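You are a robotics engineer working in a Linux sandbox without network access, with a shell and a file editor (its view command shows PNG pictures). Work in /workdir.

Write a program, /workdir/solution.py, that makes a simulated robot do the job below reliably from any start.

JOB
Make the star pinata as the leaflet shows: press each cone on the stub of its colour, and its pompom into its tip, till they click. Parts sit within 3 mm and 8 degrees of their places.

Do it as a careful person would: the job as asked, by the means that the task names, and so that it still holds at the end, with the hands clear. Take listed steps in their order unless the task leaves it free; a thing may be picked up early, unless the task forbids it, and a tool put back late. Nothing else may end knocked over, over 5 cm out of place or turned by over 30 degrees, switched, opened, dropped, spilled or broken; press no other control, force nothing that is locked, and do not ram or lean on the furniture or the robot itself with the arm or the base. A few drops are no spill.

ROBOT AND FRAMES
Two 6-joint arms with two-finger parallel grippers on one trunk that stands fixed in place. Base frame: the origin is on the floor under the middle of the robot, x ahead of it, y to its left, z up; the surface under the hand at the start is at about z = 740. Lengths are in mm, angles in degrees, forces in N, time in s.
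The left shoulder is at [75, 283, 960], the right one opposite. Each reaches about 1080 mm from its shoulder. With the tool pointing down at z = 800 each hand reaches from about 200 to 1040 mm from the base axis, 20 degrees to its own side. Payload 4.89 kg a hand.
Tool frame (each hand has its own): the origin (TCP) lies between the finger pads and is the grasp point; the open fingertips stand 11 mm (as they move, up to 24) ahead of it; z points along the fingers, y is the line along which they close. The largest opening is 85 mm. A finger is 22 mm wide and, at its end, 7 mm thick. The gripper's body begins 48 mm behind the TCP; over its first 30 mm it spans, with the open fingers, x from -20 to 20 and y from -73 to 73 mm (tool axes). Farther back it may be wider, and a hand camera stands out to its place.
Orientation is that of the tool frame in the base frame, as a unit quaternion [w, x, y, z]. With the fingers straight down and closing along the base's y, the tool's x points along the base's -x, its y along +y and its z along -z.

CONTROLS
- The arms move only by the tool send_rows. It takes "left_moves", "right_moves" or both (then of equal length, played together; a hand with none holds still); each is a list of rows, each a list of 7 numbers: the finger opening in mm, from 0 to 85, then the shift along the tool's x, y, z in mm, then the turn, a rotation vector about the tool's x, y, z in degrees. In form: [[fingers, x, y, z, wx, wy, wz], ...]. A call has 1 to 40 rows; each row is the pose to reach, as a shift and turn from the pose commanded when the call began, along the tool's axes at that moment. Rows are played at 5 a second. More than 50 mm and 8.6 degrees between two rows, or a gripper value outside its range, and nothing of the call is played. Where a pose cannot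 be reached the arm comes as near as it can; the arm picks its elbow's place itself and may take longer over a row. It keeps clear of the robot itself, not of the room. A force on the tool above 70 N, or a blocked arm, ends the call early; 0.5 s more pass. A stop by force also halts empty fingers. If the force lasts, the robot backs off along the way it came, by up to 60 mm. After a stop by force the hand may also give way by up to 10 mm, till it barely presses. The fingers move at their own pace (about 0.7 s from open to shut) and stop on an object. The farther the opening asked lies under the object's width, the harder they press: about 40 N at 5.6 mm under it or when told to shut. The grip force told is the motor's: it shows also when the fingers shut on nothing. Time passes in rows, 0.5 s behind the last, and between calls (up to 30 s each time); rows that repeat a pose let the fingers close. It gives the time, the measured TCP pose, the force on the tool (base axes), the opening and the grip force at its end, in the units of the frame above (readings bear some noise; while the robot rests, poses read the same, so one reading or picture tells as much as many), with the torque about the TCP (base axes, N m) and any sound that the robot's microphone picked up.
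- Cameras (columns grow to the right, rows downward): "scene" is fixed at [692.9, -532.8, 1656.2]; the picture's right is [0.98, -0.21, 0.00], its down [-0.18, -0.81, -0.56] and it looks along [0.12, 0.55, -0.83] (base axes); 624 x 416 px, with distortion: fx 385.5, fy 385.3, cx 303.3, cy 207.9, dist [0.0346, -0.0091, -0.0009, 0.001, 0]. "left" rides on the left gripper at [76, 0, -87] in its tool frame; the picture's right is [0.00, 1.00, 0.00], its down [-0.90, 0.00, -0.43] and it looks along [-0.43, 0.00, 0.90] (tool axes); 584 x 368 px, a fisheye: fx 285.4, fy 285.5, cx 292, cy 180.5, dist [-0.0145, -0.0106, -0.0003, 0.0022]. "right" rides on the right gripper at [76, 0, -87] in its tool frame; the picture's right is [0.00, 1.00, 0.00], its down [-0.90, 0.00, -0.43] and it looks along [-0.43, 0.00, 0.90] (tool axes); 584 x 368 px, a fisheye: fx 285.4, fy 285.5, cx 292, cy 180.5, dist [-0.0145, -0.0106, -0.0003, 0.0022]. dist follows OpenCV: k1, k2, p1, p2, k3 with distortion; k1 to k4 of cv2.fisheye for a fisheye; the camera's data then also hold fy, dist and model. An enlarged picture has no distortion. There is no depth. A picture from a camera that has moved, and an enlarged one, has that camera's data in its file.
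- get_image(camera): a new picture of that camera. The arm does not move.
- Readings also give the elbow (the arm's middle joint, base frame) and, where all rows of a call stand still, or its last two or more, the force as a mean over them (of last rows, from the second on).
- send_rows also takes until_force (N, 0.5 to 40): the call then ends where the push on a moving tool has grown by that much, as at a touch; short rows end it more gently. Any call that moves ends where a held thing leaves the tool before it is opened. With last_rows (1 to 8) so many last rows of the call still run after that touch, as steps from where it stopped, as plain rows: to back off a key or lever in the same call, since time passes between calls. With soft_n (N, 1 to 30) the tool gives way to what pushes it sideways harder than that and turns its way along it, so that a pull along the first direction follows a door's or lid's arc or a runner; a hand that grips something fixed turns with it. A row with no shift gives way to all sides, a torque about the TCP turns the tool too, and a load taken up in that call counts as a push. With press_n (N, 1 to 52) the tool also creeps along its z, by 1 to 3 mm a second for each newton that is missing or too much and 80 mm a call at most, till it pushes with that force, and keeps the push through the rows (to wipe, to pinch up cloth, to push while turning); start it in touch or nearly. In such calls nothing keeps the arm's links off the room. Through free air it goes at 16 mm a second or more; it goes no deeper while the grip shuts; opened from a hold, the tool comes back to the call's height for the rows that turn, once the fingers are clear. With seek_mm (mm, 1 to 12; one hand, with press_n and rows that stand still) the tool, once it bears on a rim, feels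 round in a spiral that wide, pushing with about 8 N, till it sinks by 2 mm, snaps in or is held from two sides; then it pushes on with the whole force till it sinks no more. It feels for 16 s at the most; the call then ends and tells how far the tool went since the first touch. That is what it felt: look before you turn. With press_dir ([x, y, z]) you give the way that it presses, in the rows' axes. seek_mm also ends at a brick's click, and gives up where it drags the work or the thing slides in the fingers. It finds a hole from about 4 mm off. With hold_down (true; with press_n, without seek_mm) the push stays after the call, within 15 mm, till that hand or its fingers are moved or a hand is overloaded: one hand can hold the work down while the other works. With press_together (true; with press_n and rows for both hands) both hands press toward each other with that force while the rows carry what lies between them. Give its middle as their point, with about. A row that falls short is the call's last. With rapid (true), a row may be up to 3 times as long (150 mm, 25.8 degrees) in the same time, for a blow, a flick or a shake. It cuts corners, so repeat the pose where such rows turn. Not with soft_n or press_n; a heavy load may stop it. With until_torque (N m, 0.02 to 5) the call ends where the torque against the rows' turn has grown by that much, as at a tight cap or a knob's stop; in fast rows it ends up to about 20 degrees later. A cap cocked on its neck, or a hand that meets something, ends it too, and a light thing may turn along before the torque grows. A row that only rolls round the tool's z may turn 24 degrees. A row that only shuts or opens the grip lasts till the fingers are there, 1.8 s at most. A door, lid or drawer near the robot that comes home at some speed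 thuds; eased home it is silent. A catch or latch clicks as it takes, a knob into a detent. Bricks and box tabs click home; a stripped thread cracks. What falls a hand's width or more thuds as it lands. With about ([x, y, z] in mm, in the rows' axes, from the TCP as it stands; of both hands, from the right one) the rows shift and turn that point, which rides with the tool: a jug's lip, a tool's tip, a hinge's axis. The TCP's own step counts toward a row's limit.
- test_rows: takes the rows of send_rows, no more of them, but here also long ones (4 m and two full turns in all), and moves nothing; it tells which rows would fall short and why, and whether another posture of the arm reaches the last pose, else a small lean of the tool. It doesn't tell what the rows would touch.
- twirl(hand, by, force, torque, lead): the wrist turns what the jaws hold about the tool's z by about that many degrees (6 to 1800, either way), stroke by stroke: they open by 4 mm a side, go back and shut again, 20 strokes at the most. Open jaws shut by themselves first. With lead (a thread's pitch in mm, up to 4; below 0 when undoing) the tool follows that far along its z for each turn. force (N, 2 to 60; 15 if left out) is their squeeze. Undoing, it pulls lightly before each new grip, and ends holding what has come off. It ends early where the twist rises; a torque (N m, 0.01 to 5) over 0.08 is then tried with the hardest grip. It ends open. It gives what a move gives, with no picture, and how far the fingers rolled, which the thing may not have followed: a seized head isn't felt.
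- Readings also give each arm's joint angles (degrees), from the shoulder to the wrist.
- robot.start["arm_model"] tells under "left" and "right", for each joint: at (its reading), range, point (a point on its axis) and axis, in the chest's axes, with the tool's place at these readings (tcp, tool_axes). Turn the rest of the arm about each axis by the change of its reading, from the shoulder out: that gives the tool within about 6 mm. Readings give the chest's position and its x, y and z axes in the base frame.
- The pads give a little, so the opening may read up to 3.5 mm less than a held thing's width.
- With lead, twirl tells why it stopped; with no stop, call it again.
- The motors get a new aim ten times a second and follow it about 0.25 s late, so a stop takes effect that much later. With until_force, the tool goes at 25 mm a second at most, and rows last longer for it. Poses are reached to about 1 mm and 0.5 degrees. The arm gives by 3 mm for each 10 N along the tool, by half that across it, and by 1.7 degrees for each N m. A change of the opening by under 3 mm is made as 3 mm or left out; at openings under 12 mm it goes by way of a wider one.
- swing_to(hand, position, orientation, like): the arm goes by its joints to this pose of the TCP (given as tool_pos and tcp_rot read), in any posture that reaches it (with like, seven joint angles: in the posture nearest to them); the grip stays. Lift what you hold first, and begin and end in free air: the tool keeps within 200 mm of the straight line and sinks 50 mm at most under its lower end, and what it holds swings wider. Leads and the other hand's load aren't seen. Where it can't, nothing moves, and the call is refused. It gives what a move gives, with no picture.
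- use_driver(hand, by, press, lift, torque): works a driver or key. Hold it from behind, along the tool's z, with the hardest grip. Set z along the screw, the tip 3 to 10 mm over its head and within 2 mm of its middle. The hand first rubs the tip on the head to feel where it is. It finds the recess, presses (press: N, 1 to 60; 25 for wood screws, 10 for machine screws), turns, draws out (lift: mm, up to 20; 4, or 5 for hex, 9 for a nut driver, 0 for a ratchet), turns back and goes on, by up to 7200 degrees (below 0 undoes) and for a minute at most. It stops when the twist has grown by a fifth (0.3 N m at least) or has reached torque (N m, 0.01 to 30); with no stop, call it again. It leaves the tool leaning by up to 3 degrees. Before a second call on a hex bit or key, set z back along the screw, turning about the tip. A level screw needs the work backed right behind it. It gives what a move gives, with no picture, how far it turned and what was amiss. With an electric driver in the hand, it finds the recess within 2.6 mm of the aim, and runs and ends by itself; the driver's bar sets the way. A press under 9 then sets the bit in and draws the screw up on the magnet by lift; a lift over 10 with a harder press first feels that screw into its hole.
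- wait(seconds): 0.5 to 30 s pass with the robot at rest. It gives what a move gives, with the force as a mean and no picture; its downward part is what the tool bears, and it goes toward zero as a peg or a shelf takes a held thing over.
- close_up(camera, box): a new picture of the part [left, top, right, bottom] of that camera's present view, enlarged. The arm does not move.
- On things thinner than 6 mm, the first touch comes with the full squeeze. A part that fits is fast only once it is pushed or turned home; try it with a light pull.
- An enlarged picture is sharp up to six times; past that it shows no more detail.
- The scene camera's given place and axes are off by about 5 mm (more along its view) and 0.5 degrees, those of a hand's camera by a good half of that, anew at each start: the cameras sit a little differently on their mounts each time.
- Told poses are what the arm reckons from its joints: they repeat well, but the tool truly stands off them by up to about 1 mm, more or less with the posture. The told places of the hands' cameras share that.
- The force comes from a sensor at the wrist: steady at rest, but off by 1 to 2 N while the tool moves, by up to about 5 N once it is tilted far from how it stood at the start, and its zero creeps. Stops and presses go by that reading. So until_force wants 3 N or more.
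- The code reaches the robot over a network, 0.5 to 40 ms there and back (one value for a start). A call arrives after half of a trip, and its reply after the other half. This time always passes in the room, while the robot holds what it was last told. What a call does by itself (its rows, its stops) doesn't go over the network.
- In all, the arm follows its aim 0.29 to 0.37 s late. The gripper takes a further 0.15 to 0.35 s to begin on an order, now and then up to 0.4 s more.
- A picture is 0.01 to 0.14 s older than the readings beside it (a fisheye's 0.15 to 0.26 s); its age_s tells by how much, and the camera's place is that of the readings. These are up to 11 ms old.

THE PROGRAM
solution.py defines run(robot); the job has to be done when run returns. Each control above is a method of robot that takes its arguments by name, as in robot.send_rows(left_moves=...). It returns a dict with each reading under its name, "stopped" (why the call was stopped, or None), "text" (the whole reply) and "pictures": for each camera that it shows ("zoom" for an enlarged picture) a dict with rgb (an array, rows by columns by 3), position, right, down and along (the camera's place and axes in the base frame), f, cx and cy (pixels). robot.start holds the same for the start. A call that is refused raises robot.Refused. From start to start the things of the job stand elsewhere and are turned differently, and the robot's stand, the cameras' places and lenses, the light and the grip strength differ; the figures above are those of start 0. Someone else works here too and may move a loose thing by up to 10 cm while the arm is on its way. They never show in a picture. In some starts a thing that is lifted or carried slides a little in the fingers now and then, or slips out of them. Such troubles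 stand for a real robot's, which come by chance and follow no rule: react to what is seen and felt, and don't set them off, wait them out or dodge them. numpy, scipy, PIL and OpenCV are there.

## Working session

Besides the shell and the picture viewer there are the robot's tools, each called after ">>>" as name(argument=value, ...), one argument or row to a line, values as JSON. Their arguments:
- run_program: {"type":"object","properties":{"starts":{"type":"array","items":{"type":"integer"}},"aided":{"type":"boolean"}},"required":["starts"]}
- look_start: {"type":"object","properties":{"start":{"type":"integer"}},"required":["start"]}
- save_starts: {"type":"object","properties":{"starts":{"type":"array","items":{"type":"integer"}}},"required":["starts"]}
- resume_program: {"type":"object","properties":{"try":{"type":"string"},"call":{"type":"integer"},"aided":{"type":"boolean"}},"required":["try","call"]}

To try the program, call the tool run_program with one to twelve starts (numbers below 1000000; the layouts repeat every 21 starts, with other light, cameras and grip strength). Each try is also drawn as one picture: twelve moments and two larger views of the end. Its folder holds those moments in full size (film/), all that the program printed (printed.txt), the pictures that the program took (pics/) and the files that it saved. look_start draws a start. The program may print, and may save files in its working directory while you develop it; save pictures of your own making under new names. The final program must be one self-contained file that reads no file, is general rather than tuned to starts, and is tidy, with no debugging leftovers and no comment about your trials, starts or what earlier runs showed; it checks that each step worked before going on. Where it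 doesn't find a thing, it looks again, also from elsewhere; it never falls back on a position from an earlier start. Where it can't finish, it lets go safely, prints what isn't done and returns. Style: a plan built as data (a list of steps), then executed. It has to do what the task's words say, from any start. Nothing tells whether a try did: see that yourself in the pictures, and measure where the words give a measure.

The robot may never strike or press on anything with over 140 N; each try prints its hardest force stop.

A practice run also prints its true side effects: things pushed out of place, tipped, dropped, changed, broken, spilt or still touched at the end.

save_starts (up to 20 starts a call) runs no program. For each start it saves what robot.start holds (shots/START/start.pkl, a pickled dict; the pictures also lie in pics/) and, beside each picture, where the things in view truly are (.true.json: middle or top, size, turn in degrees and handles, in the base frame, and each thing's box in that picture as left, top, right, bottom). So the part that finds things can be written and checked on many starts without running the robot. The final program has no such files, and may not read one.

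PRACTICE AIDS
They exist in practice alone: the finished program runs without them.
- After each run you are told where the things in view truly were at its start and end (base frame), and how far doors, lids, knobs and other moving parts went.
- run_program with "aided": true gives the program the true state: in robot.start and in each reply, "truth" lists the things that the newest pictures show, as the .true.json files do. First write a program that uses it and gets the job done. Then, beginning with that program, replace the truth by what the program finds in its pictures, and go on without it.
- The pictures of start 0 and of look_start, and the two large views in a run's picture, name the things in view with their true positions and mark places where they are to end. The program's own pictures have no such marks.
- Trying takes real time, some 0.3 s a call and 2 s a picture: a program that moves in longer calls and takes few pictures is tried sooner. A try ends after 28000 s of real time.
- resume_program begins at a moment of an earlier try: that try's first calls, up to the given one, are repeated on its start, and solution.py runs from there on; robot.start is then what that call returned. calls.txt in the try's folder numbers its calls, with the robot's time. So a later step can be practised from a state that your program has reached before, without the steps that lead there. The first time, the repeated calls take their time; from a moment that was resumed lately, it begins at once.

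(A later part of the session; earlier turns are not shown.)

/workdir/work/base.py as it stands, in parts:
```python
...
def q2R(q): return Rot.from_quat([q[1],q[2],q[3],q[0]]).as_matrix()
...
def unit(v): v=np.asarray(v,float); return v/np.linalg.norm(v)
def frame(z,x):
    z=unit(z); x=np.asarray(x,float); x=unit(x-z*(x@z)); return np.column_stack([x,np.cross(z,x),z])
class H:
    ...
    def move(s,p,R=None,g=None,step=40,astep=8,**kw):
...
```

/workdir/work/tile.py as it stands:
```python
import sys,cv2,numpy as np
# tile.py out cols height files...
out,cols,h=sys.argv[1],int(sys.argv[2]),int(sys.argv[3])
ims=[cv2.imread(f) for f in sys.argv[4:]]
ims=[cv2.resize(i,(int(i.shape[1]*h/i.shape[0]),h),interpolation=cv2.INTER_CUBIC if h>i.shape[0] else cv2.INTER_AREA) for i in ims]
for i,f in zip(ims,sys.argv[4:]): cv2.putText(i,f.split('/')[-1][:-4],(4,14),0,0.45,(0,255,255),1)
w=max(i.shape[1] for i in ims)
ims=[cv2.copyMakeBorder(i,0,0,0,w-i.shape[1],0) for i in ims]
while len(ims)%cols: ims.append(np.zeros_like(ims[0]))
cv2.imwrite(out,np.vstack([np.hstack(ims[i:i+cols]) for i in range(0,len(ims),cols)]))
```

View /workdir/work/t.png

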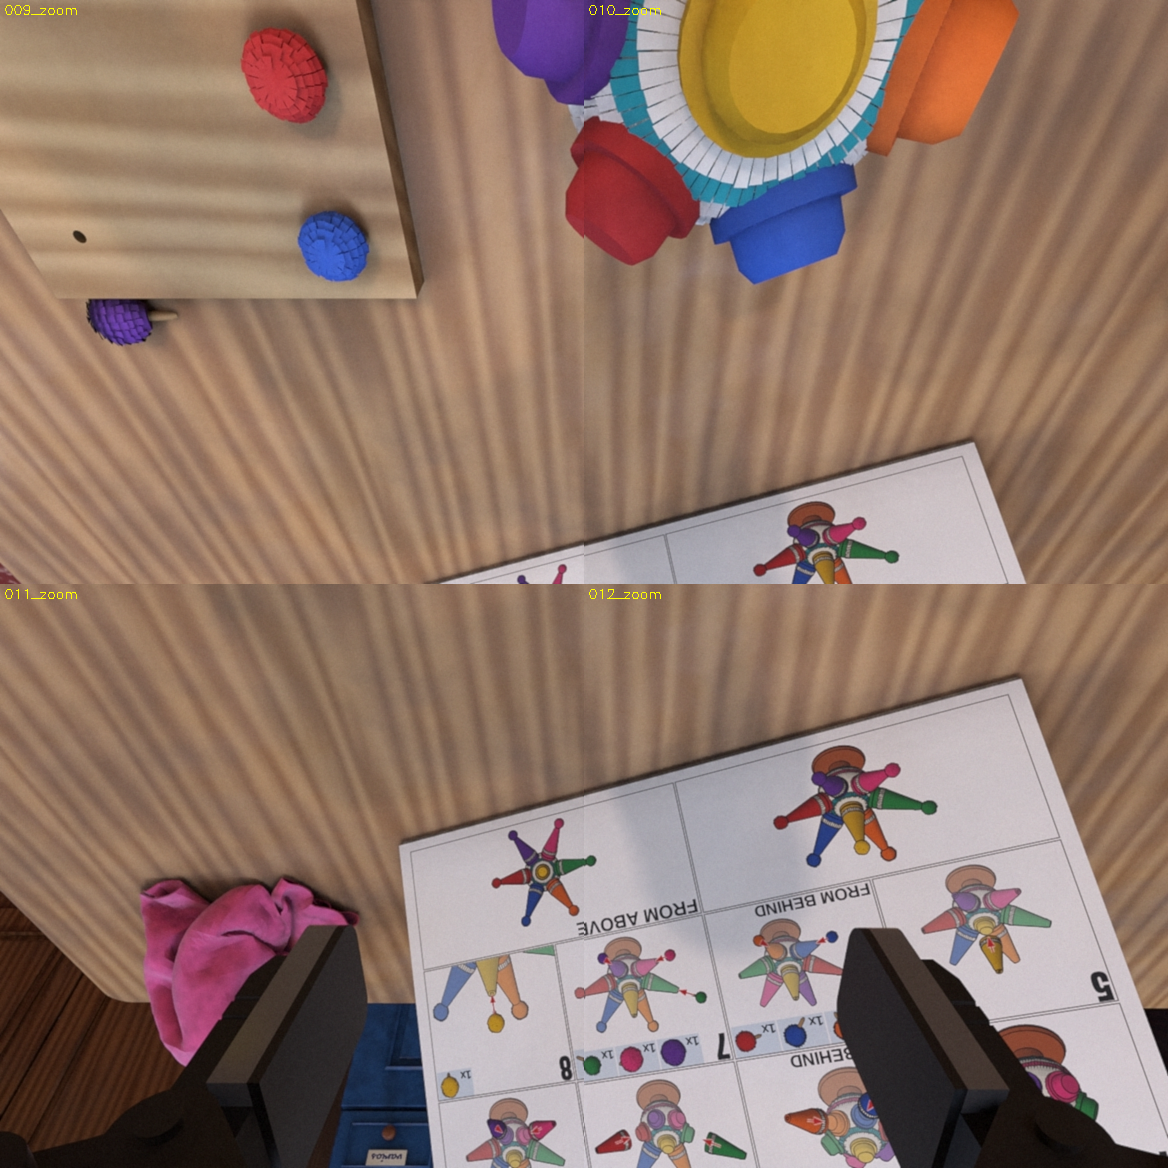

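View /workdir/work/t2.png

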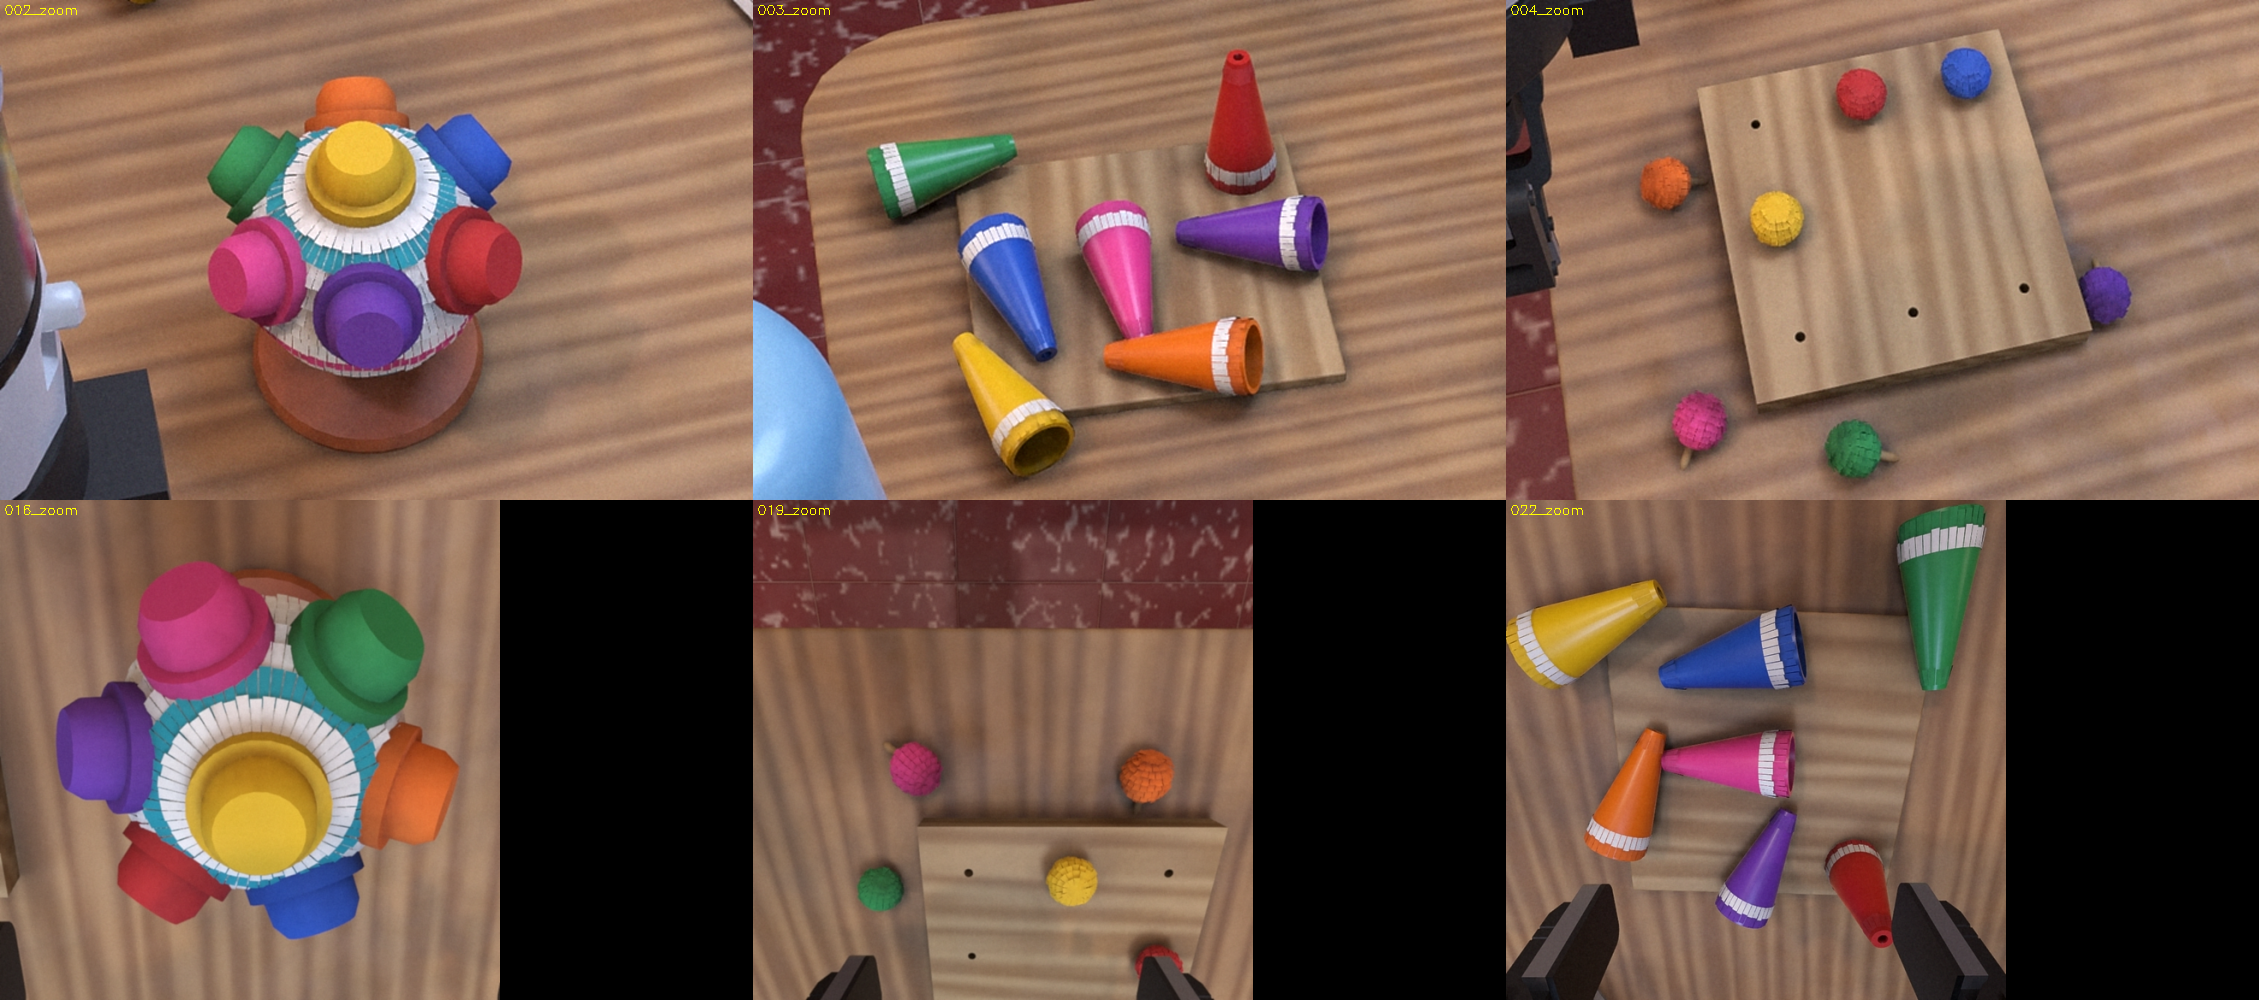

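```bash
cd /workdir; cat work/base.py > solution.py; cat >> solution.py <<'E'
def zoom_at(robot,h,P,half):
    cam=h.p+h.R@np.array([76,0,-87.]); A=h.R@np.array([[0,1,0],[-0.903,0,-0.43],[-0.43,0,0.903]]).T
    v=A.T@(np.asarray(P,float)-cam); th=np.arctan2(np.hypot(v[0],v[1]),v[2]); r=285.4*th*(1-0.0145*th**2)
    u=292+r*v[0]/np.hypot(v[0],v[1]); w=180.5+r*v[1]/np.hypot(v[0],v[1]); s=285*half/np.linalg.norm(v)
    return robot.close_up(camera=h.n,box=[int(max(0,u-s)),int(max(0,w-s)),int(min(584,u+s)),int(min(368,w+s))])
def look_pose(P,dirn,dist,xhint):
    # camera looks along dirn at P
    a=unit(dirn); up=unit(np.asarray(xhint,float)-a*(a@xhint))
    x=0.903*up-0.43*a; z=0.43*up+0.903*a; R=frame(z,x)
    return np.asarray(P,float)-a*dist-R@np.array([76,0,-87.]),R
def run(robot):
    st=robot.start
    T={t['name']:t for t in st['truth']}
    L=H(robot,'left'); Rr=H(robot,'right')
    for b in ([315,30,405,90],[375,50,465,110],[300,70,390,130],[360,95,450,155],[290,105,380,165],[350,135,440,195]):
        robot.close_up(camera='scene',box=b)
    c=np.array(T['papered pinata pot']['centre'],float)
    L.move([500,400,1100])
    for d in ([0.05,0,-1],[0.5,0.3,-0.8],[0.1,0.7,-0.7],[0.7,0.3,-0.6]):
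        p,R=look_pose(c,d,300,np.array([-1,-0.2,0.]))
        o=Rr.move(p,R); print(o['right_tool_pos'],p,o['stopped'])
        zoom_at(robot,Rr,c,95)
    # low side view, camera under the hand
    p,R=look_pose(c,[1,0.3,-0.05],330,np.array([0,0,-1.]))
    o=Rr.move(p+[0,0,100],R);o=Rr.move(p,R); print(o['right_tool_pos'],p,o['stopped'])
    zoom_at(robot,Rr,c,95)
    zoom_at(robot,Rr,c+[0,0,-45],58)
    zoom_at(robot,Rr,c+[0,0,45],58)
    Rr.move(p+[0,0,120])
    R0=frame([0,0,-1],[-1,0,0])
    o=Rr.move([c[0],c[1],960],R0,g=60); print(o['text'])
    o=Rr.move([c[0],c[1],890],step=15); print(o['text'])
    o=Rr.move(Rr.p,g=0); print(o['text'])
    o=robot.wait(seconds=1); print(o['right_force'])
    for k in range(5):
        o=Rr.move(Rr.p+[0,0,2]); o=robot.wait(seconds=0.5); print(o['right_tool_pos'],o['right_force'],o['right_moment'],o['right_finger_gap'])
    zoom_at(robot,Rr,c+[0,0,45],70)
    o=Rr.move(Rr.p+[-70,0,0],step=15); print(o['stopped'],o['right_force'])
    o=Rr.move(Rr.p,Rot.from_rotvec([0,0,50],degrees=True).as_matrix()@Rr.R); print(o['stopped'],o['right_force'])
    o=Rr.move(Rr.p+[0,0,-10],step=4); print(o['stopped'],o['right_force'])
    o=Rr.move(Rr.p,g=60)
    o=Rr.move(Rr.p+[0,0,100])
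E
```

```text
(no output)
```

>>> run_program(
  starts=[4],
  aided=true,
)

```text
start 4: the program ran to its end; ended at 39 s after 41 calls; force stops 0; side effects: none; picture: runs/004_start4/film.png
truly, at the start (base frame, mm): papered pinata pot middle [769.0, 32.0, 812.0], turned -35.0 degrees; yellow cone middle [650.0, 283.0, 756.0], turned -32.0 degrees; red cone middle [924.0, 501.0, 756.0], turned -142.0 degrees; blue cone middle [772.0, 365.0, 765.0], turned -157.0 degrees; orange cone middle [876.0, 338.0, 765.0], turned 174.0 degrees; green cone middle [642.0, 364.0, 758.0], turned -158.0 degrees; pink cone middle [811.0, 254.0, 765.0], turned 16.0 degrees; purple cone middle [889.0, 412.0, 765.0], turned -116.0 degrees; yellow pompom middle [735.0, -260.0, 768.0], turned -90.0 degrees; red pompom middle [675.0, -232.0, 750.0], turned 123.0 degrees; blue pompom middle [865.0, -195.0, 768.0], turned -90.0 degrees; orange pompom middle [735.0, -195.0, 768.0], turned -90.0 degrees; green pompom middle [892.0, -375.0, 750.0], turned 153.0 degrees; pink pompom middle [702.0, -385.0, 749.0], turned -153.0 degrees; purple pompom middle [807.0, -373.0, 750.0], turned 154.0 degrees; cone board middle [800.0, 350.0, 744.0], turned -90.0 degrees
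truly, at the end (base frame, mm): papered pinata pot middle [769.0, 32.0, 812.0], turned -35.0 degrees; yellow cone middle [650.0, 283.0, 756.0], turned -32.0 degrees; red cone middle [924.0, 501.0, 756.0], turned -142.0 degrees; blue cone middle [772.0, 365.0, 765.0], turned -157.0 degrees; orange cone middle [876.0, 338.0, 765.0], turned 174.0 degrees; green cone middle [642.0, 364.0, 758.0], turned -158.0 degrees; pink cone middle [811.0, 254.0, 765.0], turned 16.0 degrees; purple cone middle [889.0, 412.0, 765.0], turned -116.0 degrees; yellow pompom middle [735.0, -260.0, 768.0], turned -90.0 degrees; red pompom middle [675.0, -232.0, 750.0], turned 123.0 degrees; blue pompom middle [865.0, -195.0, 768.0], turned -90.0 degrees; orange pompom middle [735.0, -195.0, 768.0], turned -90.0 degrees; green pompom middle [892.0, -375.0, 750.0], turned 153.0 degrees; pink pompom middle [702.0, -385.0, 749.0], turned -153.0 degrees; purple pompom middle [807.0, -373.0, 750.0], turned 154.0 degrees; pompom board middle [800.0, -260.0, 751.0], turned -90.0 degrees
 105.0, 95.4, 90.0, -15.1]
left_elbow: [-5.8, 394.9, 1379.0]
right_tool_pos: [721.6, -21.8, 970.3]
right_tcp_rot: [0.042, 0.02, 0.999, 0.006]
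right_force: [-0.1, 0.3, 0.2]
right_moment: [-0.03, -0.03, -0.02]
right_finger_gap: 60.5
right_gripper_force: 0.0
right_joint angles: [21.4, 37.8, 0.0, 65.8, 108.4, 91.2, 23.6]
right_elbow: [299.9, -317.9, 1296.0]
right joints allow a turn about the tool's z of: [150.0, -190.0]
chest position: [-0.2, -0.0, 960.1]
chest axes: [[1.0, 0.0, 0.0], [0.0, 1.0, -0.0001], [0.0, 0.0001, 1.0]]
clock: 18.1
left_tool_pos: [499.9, 400.0, 1100.2]
left_tcp_rot: [0.0, 0.0, 1.0, 0.0]
left_force: [0.3, -0.1, -0.9]
left_moment: [0.01, 0.04, -0.01]
left_finger_gap: 85.2
left_gripper_force: 0.0
left_joint angles: [-15.1, -9.5, 0.0, 105.0, 95.4, 90.0, -15.1]
left_elbow: [-5.8, 394.9, 1379.0]
right_tool_pos: [727.8, -21.8, 900.3]
right_tcp_rot: [0.044, 0.019, 0.999, 0.007]
right_force: [0.4, 0.1, 0.6]
right_moment: [0.01, 0.07, 0.0]
right_finger_gap: 60.0
right_gripper_force: 0.1
right_joint angles: [21.3, 41.6, 0.0, 70.1, 116.6, 91.2, 23.4]
right_elbow: [319.9, -310.9, 1278.1]
right joints allow a turn about the tool's z of: [150.0, -190.0]
chest position: [-0.2, -0.0, 960.1]
chest axes: [[1.0, 0.0, 0.0], [0.0, 1.0, 0.0], [0.0, 0.0, 1.0]]
clock: 20.0
left_tool_pos: [499.9, 400.0, 1100.1]
left_tcp_rot: [0.0, 0.0, 1.0, 0.0]
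left_force: [-0.1, -0.2, -1.0]
left_mean force: [-0.05, -0.15, -1.15]
left_moment: [0.03, -0.02, -0.01]
left_finger_gap: 85.2
left_gripper_force: 0.0
left_joint angles: [-15.1, -9.5, 0.0, 105.0, 95.4, 90.0, -15.1]
left_elbow: [-5.8, 394.9, 1379.0]
right_tool_pos: [727.7, -21.7, 900.2]
right_tcp_rot: [0.044, 0.019, 0.999, 0.007]
right_force: [0.3, 0.1, 0.6]
right_mean force: [0.23, 0.02, 0.55]
right_moment: [0.0, 0.07, 0.01]
right_finger_gap: 0.0
right_gripper_force: 28.7
right_joint angles: [21.3, 41.6, 0.0, 70.1, 116.7, 91.2, 23.4]
right_elbow: [319.9, -310.9, 1278.1]
right joints allow a turn about the tool's z of: [150.0, -190.0]
chest position: [-0.2, -0.0, 960.1]
chest axes: [[1.0, 0.0, 0.0], [0.0, 1.0, 0.0], [0.0, 0.0, 1.0]]
[0.3, 0.0, 0.4]
[727.7, -21.3, 902.2] [0.2, -0.1, 0.3] [0.04, 0.03, 0.0] 0.0
[727.7, -21.6, 904.2] [0.2, -0.1, 0.1] [0.04, 0.01, -0.01] 0.0
[727.5, -21.5, 906.2] [-0.3, 0.0, -0.3] [0.0, -0.03, -0.03] 0.0
[727.6, -21.4, 908.5] [-0.2, -0.1, -0.3] [0.0, -0.02, -0.01] 0.0
[727.8, -21.7, 910.2] [-0.2, -0.1, -0.4] [0.03, -0.01, -0.03] 0.0
None [0.2, 0.1, 0.1]
None [0.1, 0.1, 0.2]
None [0.0, 0.1, 0.3]
```

```bash
cd /workdir/runs/004_start4; head -8 printed.txt; ls pics | grep png | tr '\n' ' '; cd pics; F=($(ls *zoom.png)); python3 ../../../work/tile.py /workdir/work/t.png 2 416 ${F[@]:0:6};  python3 ../../../work/tile.py /workdir/work/t2.png 4 450 ${F[@]:6:8}
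```

```text
[739.4, -17.4, 1013.5] [ 790.14034965   38.12876016 1002.06902317] None
[649.2, -75.7, 984.7] [699.92868858 -24.15682004 981.37023102] None
[728.8, -154.8, 959.1] [780.76448556 -99.85446999 950.15464261] None
[604.6, -78.2, 951.1] [653.47302089 -28.44845293 952.03646413] None
[521.8, -75.0, 845.5] [561.12047614 -30.36385716 853.64292856] None
clock: 16.5
left_tool_pos: [499.9, 400.1, 1100.2]
left_tcp_rot: [0.0, 0.0, 1.0, 0.0]
000_left.png 000_right.png 000_scene.png 001_zoom.png 002_zoom.png 003_zoom.png 004_zoom.png 005_zoom.png 006_zoom.png 009_zoom.png 012_zoom.png 014_zoom.png 016_zoom.png 020_zoom.png 021_zoom.png 022_zoom.png 041_zoom.png 
```

View /workdir/work/t.png

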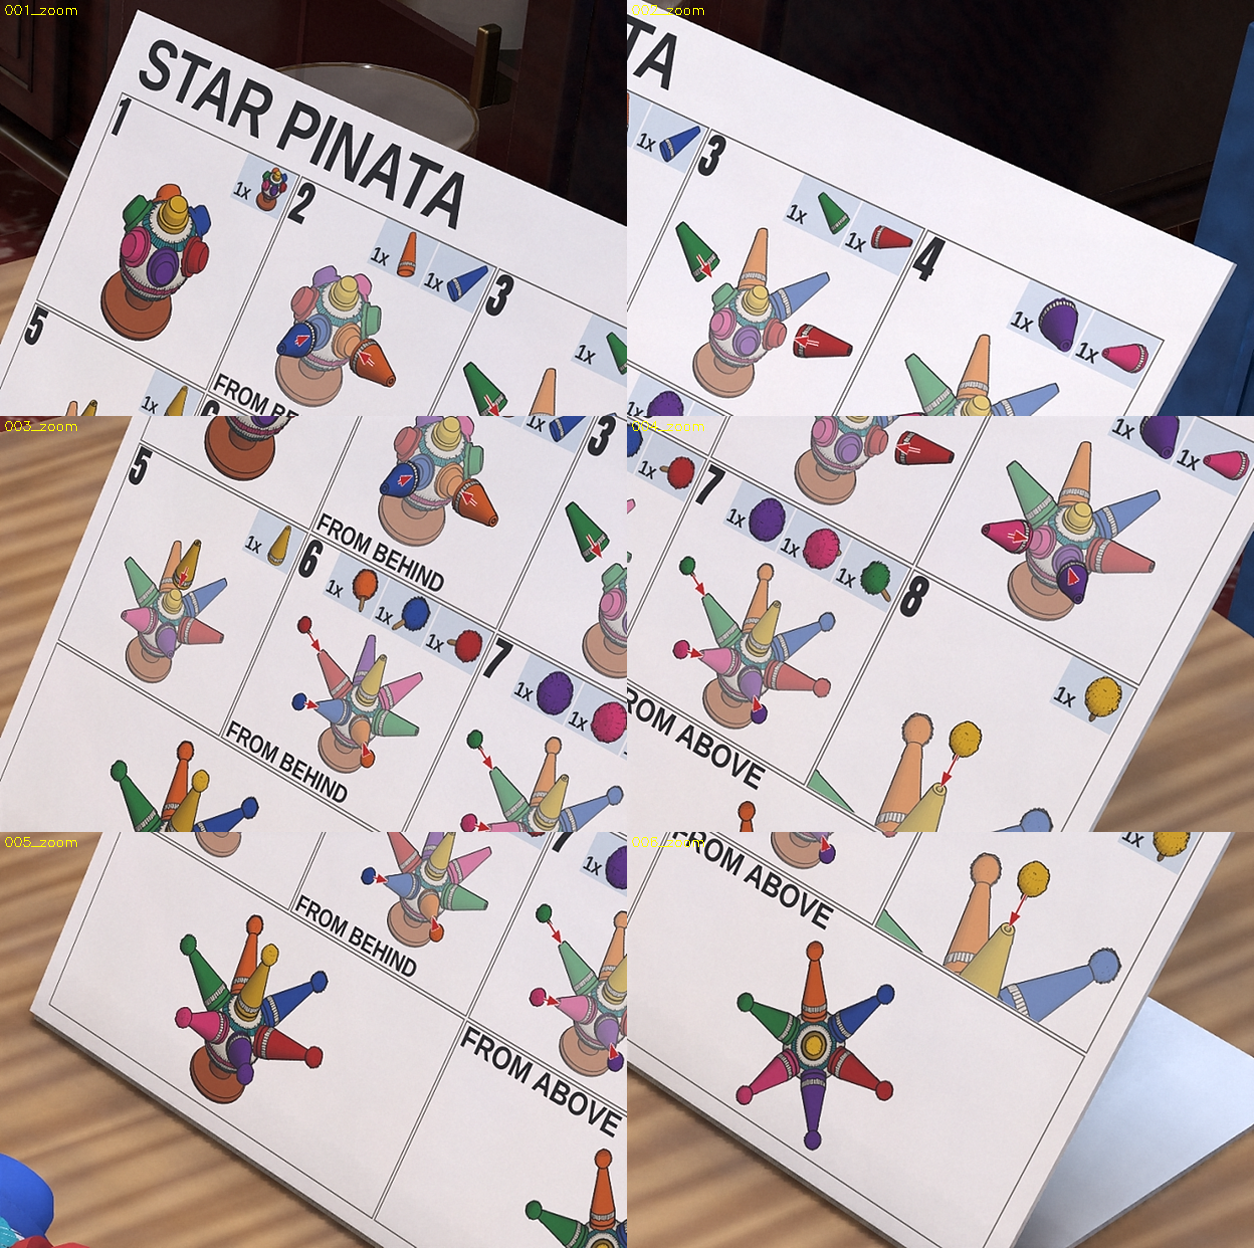

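View /workdir/work/t2.png

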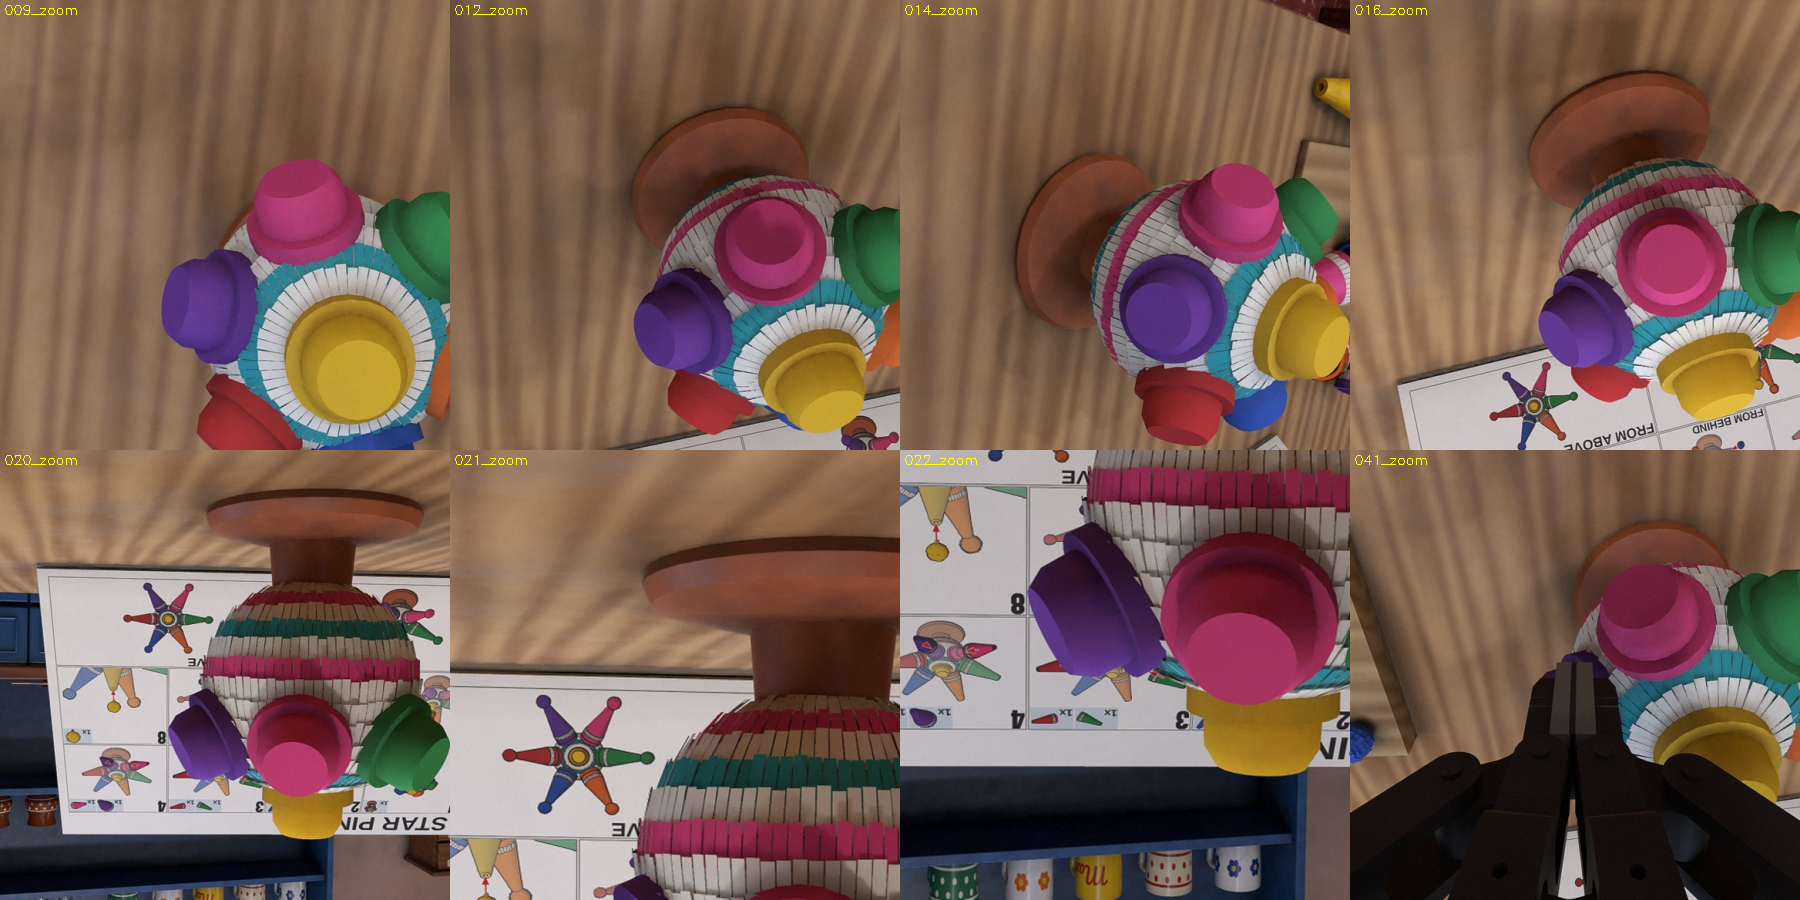

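```bash
cd /workdir
cat > work/kin.py <<'E'
class Arm:
    """Closed-form kinematics of one arm, measured from the model that the robot gives."""

    def __init__(self, start, side):
        model = start["arm_model"][side]
        chest = np.array(start["chest position"], float)
        point = np.array(model["point"], float) + chest
        axis = np.array(model["axis"], float)
        self.side = 1.0 if side == "left" else -1.0
        self.base = point[0]
        across = axis[1]
        ahead = np.cross(across, UP)
        flat = lambda v: math.hypot(v @ ahead, v[2])
        self.upper = flat(point[3] - point[1])
        self.fore = flat(point[4] - point[3])
        self.elbow_off = (point[3] - point[0]) @ across
        self.offset = (point[5] - point[0]) @ across
        self.wrist = abs((point[6] - point[5]) @ axis[5])
        self.tool = abs((np.array(model["tcp"]) + chest - point[5]) @ np.array(model["tool_axes"][2]))
        self.range = np.array(model["range"], float)

    def solve(self, p, R):
        """Joint angles and joint places for a tool pose in the elbow-up posture, or None."""
        z = R[:, 2]
        w3 = p - self.tool * z
        d = w3 - self.base
        r = math.hypot(d[0], d[1])
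        if r < abs(self.offset) + 60:
            return None
        az = math.atan2(d[1], d[0]) - math.asin(self.offset / r)
        ahead = np.array([math.cos(az), math.sin(az), 0.0])
        across = np.array([-ahead[1], ahead[0], 0.0])
        link = np.cross(z, across)
        s = np.linalg.norm(link)
        if s < 1e-3:
            return None
        link /= s
        w2 = w3 - self.wrist * link
        x, h = (w2 - self.base) @ ahead, w2[2] - self.base[2]
        c = (x * x + h * h - self.upper ** 2 - self.fore ** 2) / (2 * self.upper * self.fore)
        if abs(c) > 1:
            return None
        bend = math.acos(c)
        lift = math.atan2(x, h) - math.atan2(self.fore * math.sin(bend), self.upper + self.fore * c)
        pitch = lift + bend + math.atan2(link[2], link @ ahead)
        pitch = (pitch + math.radians(76)) % (2 * math.pi) - math.radians(76)
        swing = math.atan2(s, self.side * (z @ across) * SWING_SIGN)
        roll = -self.side * math.atan2(np.cross(-link, R[:, 0]) @ z, -link @ R[:, 0])
        q = np.degrees([-self.side * az, lift, 0.0, bend, pitch, swing, roll])
        elbow = self.base + self.elbow_off * across + self.upper * (math.sin(lift) * ahead + math.cos(lift) * UP)
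        w1 = w2 + (self.elbow_off - self.offset) * across
        return q, (elbow, w1, w2, w3)
E
cat > work/testkin.py <<'E'
import math,numpy as np,pickle,re,glob
exec(open('work/base.py').read()); UP=np.array([0,0,1.]); SWING_SIGN=1
exec(open('work/kin.py').read())
st=pickle.load(open('shots/0/start.pkl','rb'))
def fk(m,q):
    P=np.array(m['tcp']); R=np.array(m['tool_axes']).T
    for i in range(6,-1,-1):
        a=np.array(m['axis'][i]); 
        if not a.any(): continue
        Q=Rot.from_rotvec(unit(a)*(q[i]-m['at'][i]),degrees=True).as_matrix(); c=np.array(m['point'][i]); P=c+Q@(P-c); R=Q@R
    return P+[0,0,960],R
rng=np.random.default_rng(0)
for s in ['left','right']:
    A=Arm(st,s); print(vars(A))
    for k in range(3):
        q=np.array([rng.uniform(-40,40),rng.uniform(0,60),0,rng.uniform(20,100),rng.uniform(30,200),rng.uniform(30,150),rng.uniform(-170,170)])
        p,R=fk(st['arm_model'][s],q); print(q.round(1),A.solve(p,R)[0].round(1))
for f in glob.glob('runs/00[34]*/printed.txt'):
    t=open(f).read()
    for s in ['left','right']:
        A=Arm(st,s)
        for p,q,j in list(zip(*[[eval(x) for x in re.findall(s+'_'+k+r': (\[.*\])',t)] for k in ('tool_pos','tcp_rot','joint angles')]))[-4:]:
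            print(s,j,A.solve(np.array(p),q2R(q))[0].round(1))
E
python3 work/testkin.py | grep -v "^{" | head -30
```

```text
       [ -95.,  112.],
       [   0.,    0.],
       [   2.,  164.],
       [ -66.,  273.],
       [-170.,  170.],
       [-175.,  175.]])}
[ 11.   16.2   0.   23.3  32.8 127.6 140.3] [ 11.   16.1   0.   23.4  32.9  52.4 140.3]
[   8.5   43.8    0.    63.5  189.   127.9 -169.1] [   8.5   43.8    0.    63.5  189.    52.1 -169.1]
[ 28.6   2.    0.   78.4  59.9 133.6  14.1] [28.6  2.   0.  78.4 59.9 46.4 14.1]
       [ -95.,  112.],
       [   0.,    0.],
       [   2.,  164.],
       [ -66.,  273.],
       [-170.,  170.],
       [-175.,  175.]])}
[-16.   25.4   0.   22.3  51.1 110.5  50. ] [-16.   25.3   0.   22.3  51.2  69.5  50. ]
[  9.2  23.    0.   99.8 196.7 112.3  51.2] [  9.2  23.    0.   99.8 196.8  67.7  51.2]
[ 15.1  23.3   0.   30.8 152.7  93.  -64.5] [ 15.1  23.3   0.   30.9 152.7  87.  -64.5]
left [-6.2, 1.7, 0.0, 90.8, 92.6, 90.0, -6.2] [-6.2  1.7  0.  90.9 92.6 90.  -6.2]
left [-6.2, 1.7, 0.0, 90.8, 92.5, 90.0, -6.2] [-6.2  1.7  0.  90.9 92.6 90.  -6.2]
left [-6.2, 1.7, 0.0, 90.8, 92.5, 90.0, -6.2] [-6.2  1.7  0.  90.8 92.6 90.  -6.2]
left [-9.2, 33.6, 0.0, 74.4, 107.8, 90.0, -9.2] [ -9.1  33.7   0.   74.3 107.8  90.   -9.1]
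right [19.8, 48.8, 0.0, 43.8, 112.8, 97.0, 18.6] [ 19.8  48.8   0.   43.9 112.8  83.1  18.6]
right [23.0, 49.6, 0.0, 39.4, 89.2, 90.1, 22.9] [23.  49.6  0.  39.4 89.3 89.8 22.9]
right [3.1, 31.2, 0.0, 86.3, 117.7, 90.0, 3.0] [  3.1  31.2   0.   86.4 117.7  90.    3. ]
right [3.1, 31.2, 0.0, 86.3, 117.6, 90.0, 3.0] [  3.1  31.2   0.   86.4 117.7  90.    3. ]
left [-15.1, -9.6, 0.0, 105.0, 95.4, 90.0, -15.1] [-15.1  -9.6   0.  105.   95.4  90.  -15.1]
left [-15.1, -9.5, 0.0, 105.0, 95.4, 90.0, -15.1] [-15.1  -9.6   0.  105.   95.4  90.  -15.1]
left [-15.1, -9.5, 0.0, 105.0, 95.4, 90.0, -15.1] [-15.1  -9.6   0.  105.   95.4  90.  -15.1]
right [21.4, 37.8, 0.0, 65.8, 108.4, 91.2, 23.6] [ 21.4  37.9   0.   65.8 108.3  88.8  23.7]
```

```bash
cd /workdir; sed -i 's/self.side \* (z @ across) \* SWING_SIGN/-self.side * (z @ across)/' work/kin.py; cat > work/col.py <<'E'
import pickle,json,numpy as np,cv2
def proj(pic,P):
    v=np.array([pic['right'],pic['down'],pic['along']])@(np.array(P)-pic['position'])
    r=np.hypot(v[0],v[1]); th=np.arctan2(r,v[2]); d=pic['dist']
    if pic['model']=='fisheye': k=th*(1+d[0]*th**2+d[1]*th**4)/r
    else: t=(r/v[2])**2; k=(1+d[0]*t+d[1]*t*t)/v[2]
    return pic['cx']+pic['f']*k*v[0],pic['cy']+pic['f']*k*v[1]
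from collections import defaultdict
D=defaultdict(list)
for s in range(20):
    st=pickle.load(open(f'shots/{s}/start.pkl','rb'))
    for c in ['scene','left','right']:
        pic=st['pictures'][c]; rgb=pic['rgb']
        def at(P,r=1):
            u,v=map(lambda x:int(round(x)),proj(pic,P))
            if not(20<u<rgb.shape[1]-20 and 5<v<rgb.shape[0]-5): return None
            return np.median(rgb[v-r:v+r+1,u-r:u+r+1].reshape(-1,3),0)
        for t in json.load(open(f'shots/{s}/pics/000_{c}.true.json'))['things']:
            if t['name'].endswith('cone') and c!='right':
                x=at(t['centre']); 
                if x is not None: D[t['name']].append(x)
            if t['name'].endswith('pompom') and c=='right':
                x=at(np.array(t['centre'])+[0,0,5]); 
                if x is not None: D[t['name']].append(x)
            if 'pot' in t['name']:
                for d in ([-90,-60,-72],[120,0,-72]):
                    x=at(np.array(t['centre'])+d,3)
                    if x is not None: D['table'].append(x)
for n in sorted(D):
    a=np.array(D[n],np.float32)/255; hsv=cv2.cvtColor(a[None],cv2.COLOR_RGB2HSV)[0]; h=hsv[:,0]; h=np.where(h>300,h-360,h)
    print('%14s'%n,len(a),'H',np.percentile(h,[5,25,50,75,95]).round(0),'S',np.percentile(hsv[:,1],[5,25,50,75,95]).round(2),'V',np.percentile(hsv[:,2],[5,50,95]).round(2))
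for f,pts in (('runs/004_start4/pics/014_zoom.png',[(200,300),(190,380),(420,200),(330,420),(540,410),(480,470),(40,100)]),('runs/003_start0/pics/015_right.png',[(292,10),(100,20)])):
    im=cv2.imread(f)
    for u,v in pts: print(f[-12:],u,v,cv2.cvtColor((im[v-3:v+4,u-3:u+4].mean((0,1))/255).astype(np.float32)[None,None],cv2.COLOR_BGR2HSV)[0,0].round(2))
E
python3 work/col.py
```

```text
     blue cone 40 H [210. 223. 224. 226. 228.] S [0.45 0.6  0.65 0.68 0.73] V [0.29 0.74 0.98]
   blue pompom 20 H [223. 224. 225. 226. 229.] S [0.49 0.63 0.66 0.69 0.7 ] V [0.52 0.69 0.85]
    green cone 40 H [109. 131. 135. 140. 165.] S [0.34 0.45 0.52 0.57 0.62] V [0.32 0.66 0.87]
  green pompom 20 H [ 18. 133. 137. 141. 144.] S [0.27 0.52 0.55 0.57 0.59] V [0.37 0.58 0.72]
   orange cone 40 H [17. 21. 24. 25. 43.] S [0.37 0.54 0.71 0.81 0.92] V [0.43 0.9  1.  ]
 orange pompom 20 H [18. 20. 21. 21. 22.] S [0.68 0.73 0.74 0.78 0.82] V [0.71 0.86 1.  ]
     pink cone 40 H [-40. -32. -26. -22.  11.] S [0.24 0.51 0.58 0.67 0.71] V [0.22 0.79 1.  ]
   pink pompom 20 H [-30. -28. -25. -14.  12.] S [0.16 0.54 0.64 0.65 0.68] V [0.22 0.8  0.96]
   purple cone 40 H [250. 267. 271. 275. 283.] S [0.21 0.47 0.57 0.61 0.67] V [0.38 0.67 0.97]
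 purple pompom 20 H [ -2. 263. 269. 273. 285.] S [0.2  0.42 0.56 0.58 0.61] V [0.3  0.61 0.76]
      red cone 40 H [-7. -2. -0.  1. 12.] S [0.37 0.55 0.63 0.74 0.81] V [0.44 0.8  1.  ]
    red pompom 20 H [-3. -2. -2. -1.  1.] S [0.64 0.67 0.69 0.7  0.72] V [0.5  0.72 0.86]
         table 120 H [ -6.  23.  26.  28. 222.] S [0.13 0.34 0.4  0.45 0.59] V [0.2  0.65 0.87]
   yellow cone 40 H [40. 44. 47. 53. 91.] S [0.2  0.56 0.68 0.71 0.89] V [0.51 0.93 1.  ]
 yellow pompom 20 H [17. 42. 44. 46. 51.] S [0.29 0.7  0.74 0.75 0.77] V [0.22 0.85 1.  ]
014_zoom.png 200 300 [13.85  0.56  0.39]
014_zoom.png 190 380 [13.34  0.52  0.36]
014_zoom.png 420 200 [28.28  0.45  0.57]
014_zoom.png 330 420 [266.83   0.62   0.49]
014_zoom.png 540 410 [42.31  0.81  0.67]
014_zoom.png 480 470 [44.01  0.73  0.72]
014_zoom.png 40 100 [23.89  0.41  0.46]
15_right.png 292 10 [24.67  0.41  0.67]
15_right.png 100 20 [19.87  0.45  0.54]
```

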